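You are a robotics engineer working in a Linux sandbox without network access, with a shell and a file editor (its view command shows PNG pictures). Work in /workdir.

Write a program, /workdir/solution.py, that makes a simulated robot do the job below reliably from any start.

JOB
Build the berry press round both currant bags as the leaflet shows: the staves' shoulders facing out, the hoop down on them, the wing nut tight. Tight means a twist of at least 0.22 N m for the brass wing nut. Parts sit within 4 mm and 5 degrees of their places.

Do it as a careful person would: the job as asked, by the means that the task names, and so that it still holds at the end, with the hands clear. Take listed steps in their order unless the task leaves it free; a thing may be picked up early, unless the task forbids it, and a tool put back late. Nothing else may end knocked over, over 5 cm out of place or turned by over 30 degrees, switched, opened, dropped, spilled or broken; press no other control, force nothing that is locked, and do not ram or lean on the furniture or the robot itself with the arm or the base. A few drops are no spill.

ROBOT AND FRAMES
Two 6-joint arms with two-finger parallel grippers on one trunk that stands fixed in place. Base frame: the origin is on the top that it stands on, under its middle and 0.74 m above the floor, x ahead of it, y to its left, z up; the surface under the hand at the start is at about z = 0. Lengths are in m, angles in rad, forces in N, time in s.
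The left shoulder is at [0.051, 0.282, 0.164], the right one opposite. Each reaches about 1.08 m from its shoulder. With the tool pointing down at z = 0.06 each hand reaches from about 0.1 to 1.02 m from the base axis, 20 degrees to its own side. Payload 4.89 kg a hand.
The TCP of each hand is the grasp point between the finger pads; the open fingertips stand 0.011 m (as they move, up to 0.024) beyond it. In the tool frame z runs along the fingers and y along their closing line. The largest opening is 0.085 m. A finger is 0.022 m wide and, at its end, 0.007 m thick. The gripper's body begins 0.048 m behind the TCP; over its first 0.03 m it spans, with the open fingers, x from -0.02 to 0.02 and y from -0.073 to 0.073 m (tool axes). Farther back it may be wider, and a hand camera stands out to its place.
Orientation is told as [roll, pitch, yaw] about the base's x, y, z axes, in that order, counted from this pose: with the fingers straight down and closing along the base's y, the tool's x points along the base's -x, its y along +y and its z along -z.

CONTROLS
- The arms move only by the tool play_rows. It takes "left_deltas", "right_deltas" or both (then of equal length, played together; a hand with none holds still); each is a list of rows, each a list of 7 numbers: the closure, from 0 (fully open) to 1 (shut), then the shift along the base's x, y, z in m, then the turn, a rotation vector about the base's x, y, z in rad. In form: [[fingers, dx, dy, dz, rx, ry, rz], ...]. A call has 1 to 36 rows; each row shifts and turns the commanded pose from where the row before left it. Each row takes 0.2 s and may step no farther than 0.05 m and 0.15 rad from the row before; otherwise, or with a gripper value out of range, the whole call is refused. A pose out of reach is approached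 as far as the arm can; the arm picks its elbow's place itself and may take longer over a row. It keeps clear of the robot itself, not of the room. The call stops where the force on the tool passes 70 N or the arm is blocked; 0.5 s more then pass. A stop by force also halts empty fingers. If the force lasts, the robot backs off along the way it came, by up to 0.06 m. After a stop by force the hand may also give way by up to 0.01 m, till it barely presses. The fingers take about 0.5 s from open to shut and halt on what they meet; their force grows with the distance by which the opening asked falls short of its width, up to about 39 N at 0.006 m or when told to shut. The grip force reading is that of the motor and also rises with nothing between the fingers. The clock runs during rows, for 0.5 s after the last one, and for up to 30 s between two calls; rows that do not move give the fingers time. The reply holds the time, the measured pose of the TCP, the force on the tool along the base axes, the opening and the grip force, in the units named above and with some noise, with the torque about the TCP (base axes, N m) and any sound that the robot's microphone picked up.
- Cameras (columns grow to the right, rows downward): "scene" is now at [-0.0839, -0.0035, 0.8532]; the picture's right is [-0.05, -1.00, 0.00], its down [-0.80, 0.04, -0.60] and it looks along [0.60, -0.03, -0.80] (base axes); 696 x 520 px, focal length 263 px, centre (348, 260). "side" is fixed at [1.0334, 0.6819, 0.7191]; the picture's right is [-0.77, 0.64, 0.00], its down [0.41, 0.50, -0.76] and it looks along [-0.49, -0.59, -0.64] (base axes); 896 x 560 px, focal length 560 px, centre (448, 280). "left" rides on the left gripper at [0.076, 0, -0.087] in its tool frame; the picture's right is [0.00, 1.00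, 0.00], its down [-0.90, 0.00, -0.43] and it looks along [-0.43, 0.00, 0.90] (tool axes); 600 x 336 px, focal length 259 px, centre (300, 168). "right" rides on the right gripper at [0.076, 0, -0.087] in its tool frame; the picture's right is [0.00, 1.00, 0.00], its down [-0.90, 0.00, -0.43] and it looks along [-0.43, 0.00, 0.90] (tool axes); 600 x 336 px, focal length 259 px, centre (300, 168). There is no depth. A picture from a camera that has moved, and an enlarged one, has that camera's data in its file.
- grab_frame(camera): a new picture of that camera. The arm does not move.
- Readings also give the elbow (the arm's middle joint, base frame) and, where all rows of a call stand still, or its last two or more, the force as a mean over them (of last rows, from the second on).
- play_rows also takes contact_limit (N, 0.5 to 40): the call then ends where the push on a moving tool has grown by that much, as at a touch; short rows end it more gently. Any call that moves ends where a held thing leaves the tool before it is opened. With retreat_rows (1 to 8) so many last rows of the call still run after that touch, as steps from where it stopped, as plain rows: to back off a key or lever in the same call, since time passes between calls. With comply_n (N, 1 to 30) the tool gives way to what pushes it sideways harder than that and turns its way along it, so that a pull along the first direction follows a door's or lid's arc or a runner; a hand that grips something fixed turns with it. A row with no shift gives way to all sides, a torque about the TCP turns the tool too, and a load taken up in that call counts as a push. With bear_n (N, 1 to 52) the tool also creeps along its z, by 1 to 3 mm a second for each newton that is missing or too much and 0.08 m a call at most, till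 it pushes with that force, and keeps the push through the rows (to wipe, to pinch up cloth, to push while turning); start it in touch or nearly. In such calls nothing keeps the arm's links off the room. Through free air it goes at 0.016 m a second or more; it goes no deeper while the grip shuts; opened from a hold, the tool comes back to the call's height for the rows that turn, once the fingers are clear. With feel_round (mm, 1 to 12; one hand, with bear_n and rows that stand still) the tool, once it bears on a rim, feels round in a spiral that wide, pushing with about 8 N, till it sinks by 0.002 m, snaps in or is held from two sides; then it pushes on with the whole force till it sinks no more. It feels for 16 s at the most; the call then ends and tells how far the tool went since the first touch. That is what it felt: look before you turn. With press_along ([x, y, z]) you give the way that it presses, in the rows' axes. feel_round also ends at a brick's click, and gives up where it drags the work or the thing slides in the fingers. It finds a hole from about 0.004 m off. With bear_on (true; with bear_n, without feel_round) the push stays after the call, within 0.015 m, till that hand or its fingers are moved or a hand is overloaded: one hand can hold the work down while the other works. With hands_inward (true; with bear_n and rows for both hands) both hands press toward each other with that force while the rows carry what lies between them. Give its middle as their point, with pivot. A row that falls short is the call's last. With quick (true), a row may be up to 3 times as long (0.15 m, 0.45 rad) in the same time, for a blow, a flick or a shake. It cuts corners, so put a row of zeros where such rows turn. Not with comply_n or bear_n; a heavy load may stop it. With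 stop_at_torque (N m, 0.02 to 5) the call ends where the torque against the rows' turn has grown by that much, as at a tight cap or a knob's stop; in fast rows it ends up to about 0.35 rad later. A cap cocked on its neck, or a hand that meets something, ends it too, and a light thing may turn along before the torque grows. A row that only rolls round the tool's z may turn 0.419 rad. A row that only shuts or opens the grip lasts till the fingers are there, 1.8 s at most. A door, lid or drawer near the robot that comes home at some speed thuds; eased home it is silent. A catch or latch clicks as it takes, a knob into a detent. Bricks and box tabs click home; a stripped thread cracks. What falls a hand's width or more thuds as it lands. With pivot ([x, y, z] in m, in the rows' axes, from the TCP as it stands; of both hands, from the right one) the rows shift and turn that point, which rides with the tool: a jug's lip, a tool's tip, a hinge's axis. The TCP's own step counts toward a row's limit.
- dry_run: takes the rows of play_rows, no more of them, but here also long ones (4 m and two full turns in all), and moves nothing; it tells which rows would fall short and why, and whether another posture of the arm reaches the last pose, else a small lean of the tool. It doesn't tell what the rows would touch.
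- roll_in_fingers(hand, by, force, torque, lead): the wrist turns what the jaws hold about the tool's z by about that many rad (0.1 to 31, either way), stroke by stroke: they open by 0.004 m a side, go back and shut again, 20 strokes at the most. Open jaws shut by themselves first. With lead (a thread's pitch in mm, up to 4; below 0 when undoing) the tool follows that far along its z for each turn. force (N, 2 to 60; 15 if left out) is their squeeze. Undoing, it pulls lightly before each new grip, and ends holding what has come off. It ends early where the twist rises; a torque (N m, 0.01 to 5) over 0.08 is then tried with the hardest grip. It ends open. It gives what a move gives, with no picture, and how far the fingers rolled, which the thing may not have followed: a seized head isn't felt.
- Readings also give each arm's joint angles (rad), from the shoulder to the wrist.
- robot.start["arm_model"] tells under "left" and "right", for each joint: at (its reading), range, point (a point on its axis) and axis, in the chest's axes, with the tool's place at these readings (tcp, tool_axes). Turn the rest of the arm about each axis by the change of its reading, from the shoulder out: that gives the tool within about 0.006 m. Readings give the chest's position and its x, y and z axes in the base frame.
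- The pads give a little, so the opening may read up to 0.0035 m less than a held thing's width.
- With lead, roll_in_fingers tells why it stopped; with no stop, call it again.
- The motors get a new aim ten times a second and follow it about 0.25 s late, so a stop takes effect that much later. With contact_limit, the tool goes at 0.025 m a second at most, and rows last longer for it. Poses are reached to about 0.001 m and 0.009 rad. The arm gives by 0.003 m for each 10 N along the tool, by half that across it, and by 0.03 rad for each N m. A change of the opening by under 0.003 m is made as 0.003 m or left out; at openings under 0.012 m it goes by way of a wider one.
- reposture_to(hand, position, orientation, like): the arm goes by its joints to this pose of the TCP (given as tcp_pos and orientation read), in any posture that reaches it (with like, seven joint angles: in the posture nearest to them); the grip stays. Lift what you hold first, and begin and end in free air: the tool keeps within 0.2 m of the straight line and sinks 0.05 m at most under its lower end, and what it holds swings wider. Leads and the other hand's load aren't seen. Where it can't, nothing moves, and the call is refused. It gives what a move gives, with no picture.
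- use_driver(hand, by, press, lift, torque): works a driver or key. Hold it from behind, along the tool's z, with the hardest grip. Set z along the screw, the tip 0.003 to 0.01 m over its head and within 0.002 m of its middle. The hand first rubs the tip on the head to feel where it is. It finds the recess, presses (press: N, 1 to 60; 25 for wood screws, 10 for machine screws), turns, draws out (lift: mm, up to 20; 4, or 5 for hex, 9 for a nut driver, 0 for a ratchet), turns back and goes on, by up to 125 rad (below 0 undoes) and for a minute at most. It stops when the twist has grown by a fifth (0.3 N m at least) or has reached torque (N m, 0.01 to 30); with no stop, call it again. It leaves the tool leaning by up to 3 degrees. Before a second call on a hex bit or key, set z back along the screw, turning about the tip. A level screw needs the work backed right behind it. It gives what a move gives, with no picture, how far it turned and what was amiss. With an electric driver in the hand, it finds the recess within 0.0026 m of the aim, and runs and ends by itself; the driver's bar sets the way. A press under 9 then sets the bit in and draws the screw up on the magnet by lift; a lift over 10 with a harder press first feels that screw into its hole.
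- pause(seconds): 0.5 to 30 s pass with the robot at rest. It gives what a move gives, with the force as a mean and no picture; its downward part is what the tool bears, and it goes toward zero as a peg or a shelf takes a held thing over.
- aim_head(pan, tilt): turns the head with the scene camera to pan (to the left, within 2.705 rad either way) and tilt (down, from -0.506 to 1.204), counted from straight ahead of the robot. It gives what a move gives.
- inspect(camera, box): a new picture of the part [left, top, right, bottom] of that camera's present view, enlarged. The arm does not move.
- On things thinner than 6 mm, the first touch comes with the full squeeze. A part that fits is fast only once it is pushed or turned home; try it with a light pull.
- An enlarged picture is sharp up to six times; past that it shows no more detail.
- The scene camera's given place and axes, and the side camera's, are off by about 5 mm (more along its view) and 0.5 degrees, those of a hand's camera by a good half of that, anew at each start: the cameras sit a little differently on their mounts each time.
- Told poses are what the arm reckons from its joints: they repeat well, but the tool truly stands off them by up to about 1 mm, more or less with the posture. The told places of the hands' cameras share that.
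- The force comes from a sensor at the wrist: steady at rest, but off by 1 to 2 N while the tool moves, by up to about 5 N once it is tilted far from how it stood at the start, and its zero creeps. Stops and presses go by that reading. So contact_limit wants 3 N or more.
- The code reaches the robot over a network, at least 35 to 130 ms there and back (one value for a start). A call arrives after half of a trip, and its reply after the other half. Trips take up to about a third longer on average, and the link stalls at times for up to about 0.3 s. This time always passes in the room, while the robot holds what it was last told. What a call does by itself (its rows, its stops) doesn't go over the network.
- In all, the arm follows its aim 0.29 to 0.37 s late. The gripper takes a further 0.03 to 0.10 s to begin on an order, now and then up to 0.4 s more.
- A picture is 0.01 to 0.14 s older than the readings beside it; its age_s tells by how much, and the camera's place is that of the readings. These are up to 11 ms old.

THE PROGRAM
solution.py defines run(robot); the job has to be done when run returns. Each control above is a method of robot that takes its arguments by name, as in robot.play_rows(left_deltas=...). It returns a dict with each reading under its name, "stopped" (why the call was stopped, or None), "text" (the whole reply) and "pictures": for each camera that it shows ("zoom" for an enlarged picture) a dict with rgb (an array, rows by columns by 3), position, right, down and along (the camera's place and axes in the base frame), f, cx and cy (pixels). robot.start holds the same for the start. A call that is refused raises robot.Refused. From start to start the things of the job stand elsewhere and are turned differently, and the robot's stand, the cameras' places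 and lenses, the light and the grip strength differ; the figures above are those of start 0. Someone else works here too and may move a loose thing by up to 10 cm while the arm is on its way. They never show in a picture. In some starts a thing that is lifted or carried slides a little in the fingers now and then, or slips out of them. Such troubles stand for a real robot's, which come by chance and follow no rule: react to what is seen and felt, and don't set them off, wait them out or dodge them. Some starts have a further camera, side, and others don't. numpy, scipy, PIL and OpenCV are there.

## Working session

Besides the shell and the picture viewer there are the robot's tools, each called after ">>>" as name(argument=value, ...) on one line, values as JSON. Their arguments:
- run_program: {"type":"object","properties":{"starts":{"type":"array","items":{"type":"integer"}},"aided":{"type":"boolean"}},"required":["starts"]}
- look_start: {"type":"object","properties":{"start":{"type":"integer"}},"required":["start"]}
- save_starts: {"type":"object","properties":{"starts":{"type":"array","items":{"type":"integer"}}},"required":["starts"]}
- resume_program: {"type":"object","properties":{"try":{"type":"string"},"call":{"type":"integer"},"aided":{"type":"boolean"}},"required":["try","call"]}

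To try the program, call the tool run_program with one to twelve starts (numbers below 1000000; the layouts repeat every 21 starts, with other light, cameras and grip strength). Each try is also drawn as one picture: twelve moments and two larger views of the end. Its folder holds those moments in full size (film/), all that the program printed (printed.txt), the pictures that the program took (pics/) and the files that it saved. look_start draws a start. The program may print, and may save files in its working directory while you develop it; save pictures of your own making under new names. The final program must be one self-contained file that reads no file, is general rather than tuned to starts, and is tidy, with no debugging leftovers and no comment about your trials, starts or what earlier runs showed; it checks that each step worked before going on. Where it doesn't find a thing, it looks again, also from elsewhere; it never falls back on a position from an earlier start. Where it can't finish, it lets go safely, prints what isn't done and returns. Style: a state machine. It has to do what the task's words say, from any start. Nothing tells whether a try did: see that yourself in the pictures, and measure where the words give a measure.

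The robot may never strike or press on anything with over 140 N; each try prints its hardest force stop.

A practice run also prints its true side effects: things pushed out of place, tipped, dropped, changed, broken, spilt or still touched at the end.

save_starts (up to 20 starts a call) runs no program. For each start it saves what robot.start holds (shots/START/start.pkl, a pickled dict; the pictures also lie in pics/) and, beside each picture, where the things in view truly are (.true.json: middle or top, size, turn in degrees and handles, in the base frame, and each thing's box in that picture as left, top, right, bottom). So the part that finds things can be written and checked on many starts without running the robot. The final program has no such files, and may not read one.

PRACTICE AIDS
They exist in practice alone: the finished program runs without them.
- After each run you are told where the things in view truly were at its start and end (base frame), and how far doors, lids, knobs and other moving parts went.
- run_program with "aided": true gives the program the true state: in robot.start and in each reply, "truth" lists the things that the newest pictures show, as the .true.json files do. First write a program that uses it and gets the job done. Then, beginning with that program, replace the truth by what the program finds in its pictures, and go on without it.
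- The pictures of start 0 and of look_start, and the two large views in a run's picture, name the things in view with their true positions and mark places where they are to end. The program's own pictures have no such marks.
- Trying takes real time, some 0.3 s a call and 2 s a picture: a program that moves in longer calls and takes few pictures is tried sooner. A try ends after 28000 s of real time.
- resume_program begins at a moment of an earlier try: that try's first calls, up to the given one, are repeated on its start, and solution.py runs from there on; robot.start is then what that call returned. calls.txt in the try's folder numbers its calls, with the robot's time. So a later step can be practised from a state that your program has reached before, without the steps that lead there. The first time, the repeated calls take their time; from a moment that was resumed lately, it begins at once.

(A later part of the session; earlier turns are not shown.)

```bash
cd /workdir && grep -v "again\|search\|  base\|checkpoint" runs/024_start23/log.txt | awk '$1<=300 || $1>=355 || $3!="left" && $3!="right"' | cut -c1-165 | sed 's/ T \[[^]]*\]//' | head -120; ls runs/024_start23/o*
```

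```text
 253   225 == bag None right [0.543 -0.348 0.029] merit 0.721 10 16 give 0 t 435.2
 254   226     right 3 {} at [531.0 -222.1 390.7] roll -0.249 F [1.1 0.1 1.2] w 79.9 None
 255   227     right 10 {} at [556.4 -298.0 140.1] roll -0.00411 F [2.1 0.3 2.1] w 79.9 None
 256   228   seen 0.594 newest 0.594 [-0.7 0.9 0.1] 0.152 tilt 89.3 z 7.35
 257   229     right 6 {} at [555.5 -348.8 138.1] roll 0.043 F [1.2 0.6 1.1] w 79.9 None
 258   231     right 7 {'contact_limit': 8} at [555.4 -348.1 70.7] roll 0.0422 F [1.5 -0.4 2.1] w 79.9 None
 259   231   seen 0.698 newest 0.685 [-0.8 -0.1 1.1] 1.41 tilt 89.5 z 8.61
 260   232     right 4 {} at [554.7 -347.3 71.3] roll 0.0414 F [0.7 -0.1 1.5] w 79.9 None
 261   233     right 8 {'contact_limit': 6} at [554.3 -348.1 41.4] roll 0.0404 F [1.4 -0.7 1.7] w 79.9 None
 262   234     right 3 {} at [553.8 -348.1 41.6] roll 0.0406 F [2.3 -0.7 1.6] w 70.1 None
 262   234   gripped 0.1 38.7 [2.3 -0.7 1.6]
 263   235     right 6 {'contact_limit': 20} at [554.2 -347.9 61.7] roll 0.0404 F [1.5 -0.2 -1.6] w 70.1 None
 264   241     right 36 {} at [460.9 74.7 298.2] roll 1.44 F [0.2 -1.1 -3.3] w 70.1 None
 265   243     right 10 {} at [436.6 182.7 302.7] roll 1.8 F [0.2 -1.5 -2.8] w 70.1 None
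 266   245   in hand 0.716 0.567 [0.1 -1.7 -1] [0.515 0.452 -0.252] 70.1
 266   245   handover gap 17.1 [0.627 0.562 -0.54] [-0.613 -0.579 -0.538]
 267   246     left 3 {} at [339.9 560.0 480.3] roll -0.906 F [0.4 0.2 0] w 59.3 None
 268   248     left 13 {} at [570.1 300.3 387.6] roll -0.32 F [1.1 0.7 0] w 59.3 None
 269   249     left 7 {} at [524.4 257.2 347.4] roll -0.285 F [1.6 0.4 -0.4] w 59.3 None
 271   253     left 16 {'contact_limit': 6} at [478.5 213.8 307.0] roll -0.246 F [1.4 0 0.1] w 59.3 None
 272   254     left 3 {} at [478.7 214.1 306.9] roll -0.244 F [1.2 3 0.1] w 42 None
 272   254   taken None 0.544 -1.6 [1.2 3 0.1] 70.1
 273   255     right 3 {} at [436.9 183.1 302.8] roll 1.8 F [-0.1 -0.8 -1.5] w 85.2 None
 274   259     right 31 {'contact_limit': 8} at [342.7 98.6 383.5] roll 1.78 F [0.4 -0.8 -1.2] w 85.2 None
 275   263     right 32 {} at [339.7 -560.1 480.6] roll 0.914 F [1.4 0.3 0.3] w 85.2 None
 276   264     left 3 {'contact_limit': 15} at [478.6 212.7 316.8] roll -0.24 F [0.9 0.3 -2] w 42 None
 277   293     left 15 {} at [630.8 379.6 90] roll -0.121 F [1.6 0 -2.3] w 42 None
 278   294   in hand 0.874 0.804 [-2.7 1.2 0.7] [-0.5 0.2 -2.1] 42
 279   296     left 4 {} at [628.2 377.4 91.3] roll -0.155 F [1.8 0.1 -2.8] w 42 None
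 280   297     left 3 {'contact_limit': 8} at [628.3 377.4 77.1] roll -0.161 F [1.3 0 -2.5] w 42 None
 281   299     left 9 {'contact_limit': 6} at [628.2 377.3 72.7] roll -0.159 F [1.3 0 0.3] w 42 stopped in row 9 (left hand): the force on the too
 281   299   lowered [-0.2 -0.3 1.3] [1.3 0 0.3] [0.1 0.27 -0.01] True
 282   299     left 3 {} at [628.3 377.3 72.7] roll -0.159 F [1.7 -0.2 -0.6] w 53.3 None
 283   300     left 7 {'contact_limit': 8} at [628.3 378.5 102.4] roll -0.161 F [1.8 -0.2 -1.2] w 53.3 None
 285   302     left 4 {} at [628.4 378.3 120.8] roll -0.161 F [1.5 0.2 -1.4] w 53.3 None
 286   302     left 5 {} at [629.6 418.4 131.6] roll -0.211 F [1.4 -0.7 -1.1] w 53.3 None
 287   303   seen 0.842 newest 0.753 [0.5 -2 0.7] 0.739 tilt 0.341 z 8.22
 287   304 == bag 1 left [0.6 0.376 0.043] merit 0.417 16 3 give 0 t 531.6
 288   305     left 3 {} at [629.6 418.4 131.7] roll -0.213 F [1.5 -0.6 -1.2] w 58.1 None
 289   306     left 11 {} at [574.8 425.3 184.7] roll -0.297 F [-1.2 -0.5 0.5] w 58.1 None
 290   307   seen 0.741 newest 0.741 [-0.434 -0.233 -0.136] 0.292 tilt 0.537 z 7.98
 291   308     left 6 {} at [574.8 375.1 119.3] roll -0.179 F [-1.7 -0.3 1.2] w 58.1 None
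 292   308     left 4 {'contact_limit': 8} at [574.7 375.2 115.5] roll -0.179 F [-1.8 -0.4 1.7] w 58.1 None
 293   309   seen 0.766 newest 0.74 [0.178 0.023 -0.001] 0.233 tilt 0.619 z 7.87
 294   309     left 4 {} at [574.7 375.2 114.5] roll -0.179 F [-2 -0.5 1.2] w 58.1 None
 295   310     left 8 {'contact_limit': 6} at [574.9 374.9 85.1] roll -0.181 F [-2.1 -0.9 1.5] w 58.1 None
 296   311     left 3 {} at [574.7 374.9 85.5] roll -0.183 F [-2.2 -0.2 3.8] w 40.8 None
 296   311   gripped -1.2 38.5 [-2.2 -0.2 3.8]
 297   312     left 6 {'contact_limit': 20} at [574.3 375.1 104.6] roll -0.182 F [-1.3 -0.5 -1.4] w 40.8 None
 298   313     left 27 {} at [574.7 374.9 241.9] roll -0.181 F [-1.7 -0.3 0.6] w 0 stopped in row 5 (left hand): the held thing left the tool; the
 298   313 !! Setback the left arm did not arrive: stopped in row 5 (left hand): the held thing left the tool; the commanded pose is now the measured one
 299   315     left 3 {} at [574.7 374.9 241.9] roll -0.181 F [-1.6 -0.5 0.7] w 7.9 None
 300   316     left 8 {'contact_limit': 15} at [574.7 375.0 282.1] roll -0.181 F [-1.7 -0.2 0.6] w 7.9 None
 301   317 leaflet 0.812 [0.269 0.008] 4.3
 327   333   audit bag 0 0.653 0.085
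 327   346 stock left missing {}
 327   348 == bag None left [0.58 0.425 0.031] merit 0.598 16 16 give 0 t 571.4
 330   356   seen 0.638 newest 0.638 [0.75 -0.402 0.232] 0.966 tilt 87.2 z 8.76
 333   358   seen 0.673 newest 0.633 [-0.003 0.143 0.648] 0.471 tilt 87.6 z 9.57
 336   360   gripped 0.3 38.9 [-3.4 -1.4 2.4]
 339   365   in hand 0.786 0.672 [0.2 1.9 0.4] [1.4 -0.4 1.2] 70.3
 339   365   handover gap 15.7 [-0.309 -0.725 -0.616] [0.198 0.786 -0.585]
 345   374   taken None 1.67 -2.1 [0 -1.6 -1.3] 70.3
 351   397   in hand 0.859 0.804 [0.2 -2.2 1.5] [0.2 -0.2 1.3] 41.5
 354   400   lowered [-0.2 -0.4 1.7] [0.7 -0.1 -2] [-0.04 0.14 0] True
 355   401     right 3 {} at [527.3 -360.0 71.6] roll -2.29 F [0.6 -0.3 -0.1] w 53.5 None
 356   401     right 7 {'contact_limit': 8} at [527.2 -359.6 101.3] roll -2.29 F [0.6 -0.3 -1.9] w 53.5 None
 358   402     right 4 {} at [527.0 -359.5 120.6] roll -2.29 F [0.6 0 -1.1] w 53.5 None
 359   403     right 6 {} at [547.9 -394.0 138.6] roll -2.22 F [0.6 -0.1 -0.8] w 53.5 None
 360   404   seen 0.881 newest 0.837 [0.4 -1.4 1.1] 0.0947 tilt 0.0927 z 8.98
 360   406 == bag None right [0.555 -0.344 0.044] merit 1.16 16 16 give 0 t 666.5
 361   408     right 3 {} at [547.9 -393.9 138.6] roll -2.22 F [0.5 -0.2 -0.7] w 59.5 None
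 362   410     right 32 {} at [556.7 -284.8 169.5] roll 0.375 F [1.5 -0.3 0.5] w 59.5 None
 363   411   seen 0.688 newest 0.688 [-1.2 1 -0.1] 0.897 tilt 179.1 z 8.68
 364   411     right 6 {} at [581.2 -328.5 138.6] roll 0.441 F [0.8 0.1 1.2] w 59.5 None
 365   412     right 5 {'contact_limit': 8} at [580.8 -328.5 99.1] roll 0.436 F [1.2 -1.1 1.2] w 59.5 None
 366   413   seen 0.75 newest 0.786 [0.316 -0.143 -0.412] 0.148 tilt 179.2 z 8.3
 367   413     right 4 {} at [580.9 -326.9 99] roll 0.414 F [1.6 -0.7 1] w 59.5 None
 368   414     right 8 {'contact_limit': 6} at [579.8 -327.1 69.1] roll 0.42 F [1.9 0.1 1.3] w 59.5 None
 369   415     right 3 {} at [580.5 -327.8 69.6] roll 0.424 F [0.8 -0.3 4] w 42 None
 369   415   gripped -1.6 38.2 [0.8 -0.3 4]
 370   416     right 6 {'contact_limit': 20} at [580.0 -327.8 88.6] roll 0.423 F [1.1 -0.3 -0.8] w 42 None
 371   420     right 26 {} at [433.8 168.5 315.3] roll 0.199 F [0.2 -0.8 -3.6] w 41.5 None
 372   421   in hand 0.747 0.572 [-0.2 2.5 1] [1.2 -0.2 -1.6] 41.5
 372   421   handover gap 27.6 [0.182 0.798 -0.574] [-0.4 -0.9 0.1]
 373   422     left 3 {} at [340.2 560.4 479.8] roll -0.904 F [-0.6 -0.7 0.1] w 58.3 None
 374   426     left 24 {} at [496.6 361.1 246.5] roll 0.129 F [-2.1 -2.3 2] w 58.3 None
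 375   427     left 7 {} at [469.4 291.3 254.7] roll 0.114 F [-1.6 -1.7 1.8] w 58.3 None
 377   431     left 15 {'contact_limit': 6} at [442.1 222.5 260.1] roll 0.0921 F [-1.2 -2.1 1.8] w 58.3 None
 378   432     left 3 {} at [442.8 222.6 259.9] roll 0.0845 F [1.5 -2.5 1.7] w 42.7 None
 378   432   taken None 1.36 0.7 [1.5 -2.5 1.7] 41.5
 379   432     right 3 {} at [433.8 168.7 315.6] roll 0.2 F [0 -0.8 -1.4] w 59.5 None
 380   437     right 30 {'contact_limit': 8} at [406.8 48.5 400.3] roll 0.389 F [1.1 0.2 -1.5] w 59.5 None
 381   439     right 19 {} at [339.7 -559.7 480.3] roll 0.901 F [0.4 -0.3 0.4] w 59.5 None
 382   440     left 3 {'contact_limit': 15} at [442.0 222.6 270.6] roll 0.0877 F [-1.6 -2.5 -0.4] w 42.5 None
 383   468     left 29 {} at [621.0 376.0 93.4] roll -0.166 F [-0.9 -0.7 -1.3] w 42.5 None
 384   470   in hand 0.785 0.726 [-0.9 -1.5 1.3] [1.2 -0.9 0.7] 42.5
 385   471     left 4 {} at [620.0 377.7 95.2] roll -0.152 F [-0.5 -0.7 -1.4] w 42.5 None
 386   471     left 3 {'contact_limit': 8} at [620.6 377.8 80.4] roll -0.152 F [-0.9 -0.7 -1.3] w 42.5 None
 387   473     left 9 {'contact_limit': 6} at [620.1 377.9 75.8] roll -0.153 F [-0.5 -0.7 -0.9] w 42.5 stopped in row 8 (left hand): the force on
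 387   473   lowered [-0.1 0.2 1.2] [-0.5 -0.7 -0.9] [0.12 -0.15 0.01] True
 388   473     left 3 {} at [620.1 377.9 75.7] roll -0.153 F [-0.6 -0.6 1.1] w 51.6 None
 389   474     left 6 {'contact_limit': 8} at [620.1 377.0 105.5] roll -0.151 F [-1 -0.8 0] w 51.6 None
 391   475     left 4 {} at [620.8 377.7 118.3] roll -0.152 F [-0.3 -0.5 0.2] w 51.6 None
 392   476     left 5 {} at [619.1 416.7 136.5] roll -0.223 F [-0.5 -1.1 0.1] w 51.6 None
 393   477   seen 0.755 newest 0.705 [0.8 1.2 0] 0.309 tilt 0.29 z 7.61
 393   478 == bag 1 left [0.601 0.379 0.042] merit 0.417 16 3 give 0 t 761.2
 394   479     left 3 {} at [619.1 416.6 136.4] roll -0.223 F [-0.4 -1.1 0.2] w 57.6 None
 395   480     left 6 {} at [625.1 428.8 184.3] roll -0.219 F [0.3 -0.3 -0.4] w 57.6 None
 396   480   seen 0.712 newest 0.712 [0.334 0.087 0.123] 0.299 tilt 0.289 z 7.75
 397   481     left 6 {} at [625.7 378.3 118.6] roll -0.146 F [0.4 -0.1 0.2] w 57.6 None
 398   482     left 4 {'contact_limit': 8} at [625.4 378.6 115.0] roll -0.146 F [0.3 -0.4 0.3] w 57.6 None
 399   482   seen 0.811 newest 0.872 [-0.218 0.034 0.514] 0.17 tilt 0.306 z 8.24
 400   483     left 4 {} at [625.4 378.6 115.0] roll -0.146 F [0.4 -0.6 0.3] w 57.6 None
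 401   484     left 8 {'contact_limit': 6} at [624.9 378.5 85.3] roll -0.149 F [0.3 -0.4 0.4] w 57.6 None
 402   485     left 3 {} at [624.9 378.6 85.7] roll -0.149 F [0.6 -0.2 0.1] w 40.8 None
 402   485   gripped -1.2 39.1 [0.6 -0.2 0.1]
 403   486     left 6 {'contact_limit': 20} at [624.5 378.6 105.2] roll -0.15 F [0.3 -0.6 -2.6] w 40.8 None
 404   490     left 27 {} at [526.2 6.8 294.4] roll -1.04 F [-0.6 -1.1 -1.5] w 39.6 None
 405   491   in hand 0.799 0.759 [0.6 1.1 0.6] [0.1 0.1 -2.2] 39.6
runs/024_start23/o0259_approach.jpg
runs/024_start23/o0266_held.jpg
runs/024_start23/o0270_meet.jpg
runs/024_start23/o0278_held.jpg
runs/024_start23/o0287_put.jpg
runs/024_start23/o0293_approach.jpg
runs/024_start23/o0327_stock.jpg
runs/024_start23/o0333_approach.jpg
runs/024_start23/o0339_held.jpg
runs/024_start23/o0343_meet.jpg
runs/024_start23/o0351_held.jpg
runs/024_start23/o0360_put.jpg
runs/024_start23/o0366_approach.jpg
runs/024_start23/o0372_held.jpg
runs/024_start23/o0376_meet.jpg
runs/024_start23/o0384_held.jpg
runs/024_start23/o0393_put.jpg
runs/024_start23/o0399_approach.jpg
runs/024_start23/o0405_held.jpg
runs/024_start23/o0406_base.jpg
runs/024_start23/o0415_base.jpg
runs/024_start23/o0416_put.jpg
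```

```bash
cd /workdir && wc -l src/*.py && cat build.sh && cat dev/tail.py && cat dev/resume.txt && cat dev/exp.py && ls runs | tail -20
```

```text
   255 src/10_geometry.py
    71 src/20_parts.py
   237 src/30_fit.py
   176 src/40_arm.py
   126 src/45_room.py
   244 src/50_find.py
   286 src/60_plan.py
   269 src/65_place.py
   566 src/70_job.py
  2230 total
#!/bin/sh
cd /workdir
if [ "$1" = final ]; then cat src/*.py | grep -v '# dev$' | sed 's/  # final$//' > solution.py
else cat src/*.py dev/tail.py | grep -v '# final$' > solution.py; fi
python -m py_compile solution.py && wc -l solution.py


# ---- dev helpers
import os, pickle, time, json, signal, traceback
def _dog(*a): raise SystemExit('watchdog')
np.set_printoptions(precision=2, suppress=True, linewidth=200)
CALLS, SHOWN, T0 = [0], [0], time.time()
def _fmt(v):
    if isinstance(v, (float, np.floating)): return f"{v:.3g}" if abs(v) < 100 else f"{v:.1f}"
    if isinstance(v, np.ndarray): return "[" + " ".join(_fmt(float(round(x, 3 if np.abs(v).max() < 0.8 else 1))) for x in v.ravel()) + "]"
    return str(v)
def note(*a, level=1):
    line = " ".join(_fmt(v) for v in a)
    with open("log.txt", "a") as f: f.write(f"{CALLS[0]:4d} {time.time() - T0:5.0f} {line}\n")
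    if level == 0: print(line)
def show(name, view, things, others=()):
    im = view.rgb.copy(); its = items(things); occl = its + items([o for o in others if o not in things])
    for shape, frame in its:
        e = Edges(view, shape, frame, [o for o in occl if o[1] is not frame and o[0] is not BASE and o[0] is not RACK and o[0] is not TRAY])
        if len(e.own):
            for u, v in view.project(carry(frame, e.own)): cv2.circle(im, (int(u * 16), int(v * 16)), 10, (0, 255, 0), -1, cv2.LINE_AA, 4)
    cv2.imwrite(f"o{CALLS[0]:04d}_{name}.jpg", im[..., ::-1])
class Counting:
    def __init__(self, robot): self._r = robot
    def __getattr__(self, name):
        v = getattr(self._r, name)
        if not callable(v) or isinstance(v, type): return v
        def call(*a, **k):
            CALLS[0] += 1
            signal.alarm(0)
            r = v(*a, **k)
            signal.alarm(400)
            if CALLS[0] > 2200 or time.time() - T0 > 5400: raise SystemExit("watchdog: too long")
            return r
        return call
_NAMES = {id(globals()[n]): n for n in "BASE RACK TRAY LEAFLET BEHIND".split()}
class _P(pickle.Pickler):
    def persistent_id(self, o):
        if isinstance(o, type) and o.__module__ == Job.__module__ and globals().get(o.__name__) is o: return ("global", o.__name__)
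        if isinstance(o, Kind): return ("kind", o.name)
        if isinstance(o, Shape):
            if id(o) in _NAMES: return ("global", _NAMES[id(o)])
            for k in KINDS.values():
                if k.shape is o: return ("shape", k.name)
        if isinstance(o, Counting): return ("robot", "")
def checkpoint(job, tag=""):
    for t in job.things() + job.parts(): t._drawn_at, t._patches = None, {}
    with open(f"ck{CALLS[0]:04d}{tag}.pkl", "wb") as f: _P(f).dump(job.__dict__)
    note("checkpoint", tag, len(job.built))
def start(robot):
    proxy = Counting(robot); signal.signal(signal.SIGALRM, _dog)
    if robot.start.get("clock", 1) == 0:
        job = Job(proxy); return job, job.begin
    path, state = open("/workdir/dev/resume.txt").read().split()[:2]
    class U(pickle.Unpickler):
        def persistent_load(self, p):
            return {"kind": lambda: KINDS[p[1]], "shape": lambda: KINDS[p[1]].shape, "global": lambda: globals()[p[1]], "robot": lambda: proxy}[p[0]]()
        def find_class(self, m, n):
            return globals()[n] if n in ("Arm", "Thing", "Part", "Shape", "Solid", "Transfer", "Grasp", "View") else super().find_class(m, n)
    job = Job.__new__(Job); job.__dict__.update(U(open(path, "rb")).load())
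    CALLS[0] = int(os.path.basename(path)[2:6])
    if os.path.exists("/workdir/dev/exp.py"): exec(open("/workdir/dev/exp.py").read(), globals())
    return job, getattr(job, state) if hasattr(job, state) else (lambda: globals()[state](job))
/workdir/runs/023_start23/ck0253.pkl choose
_choose = Job.choose
def choose(self):
    if not self.open_slots("bag"): return None
    return _choose(self)
Job.choose = choose
019_start6
019_start7
019_start9
020_start11
020_start15
020_start16
020_start17
020_start19
020_start4
020_start8
021_start8
022_start8
023_start22
023_start23
023_start24
023_start29
023_start34
023_start35
023_start40
024_start23
```

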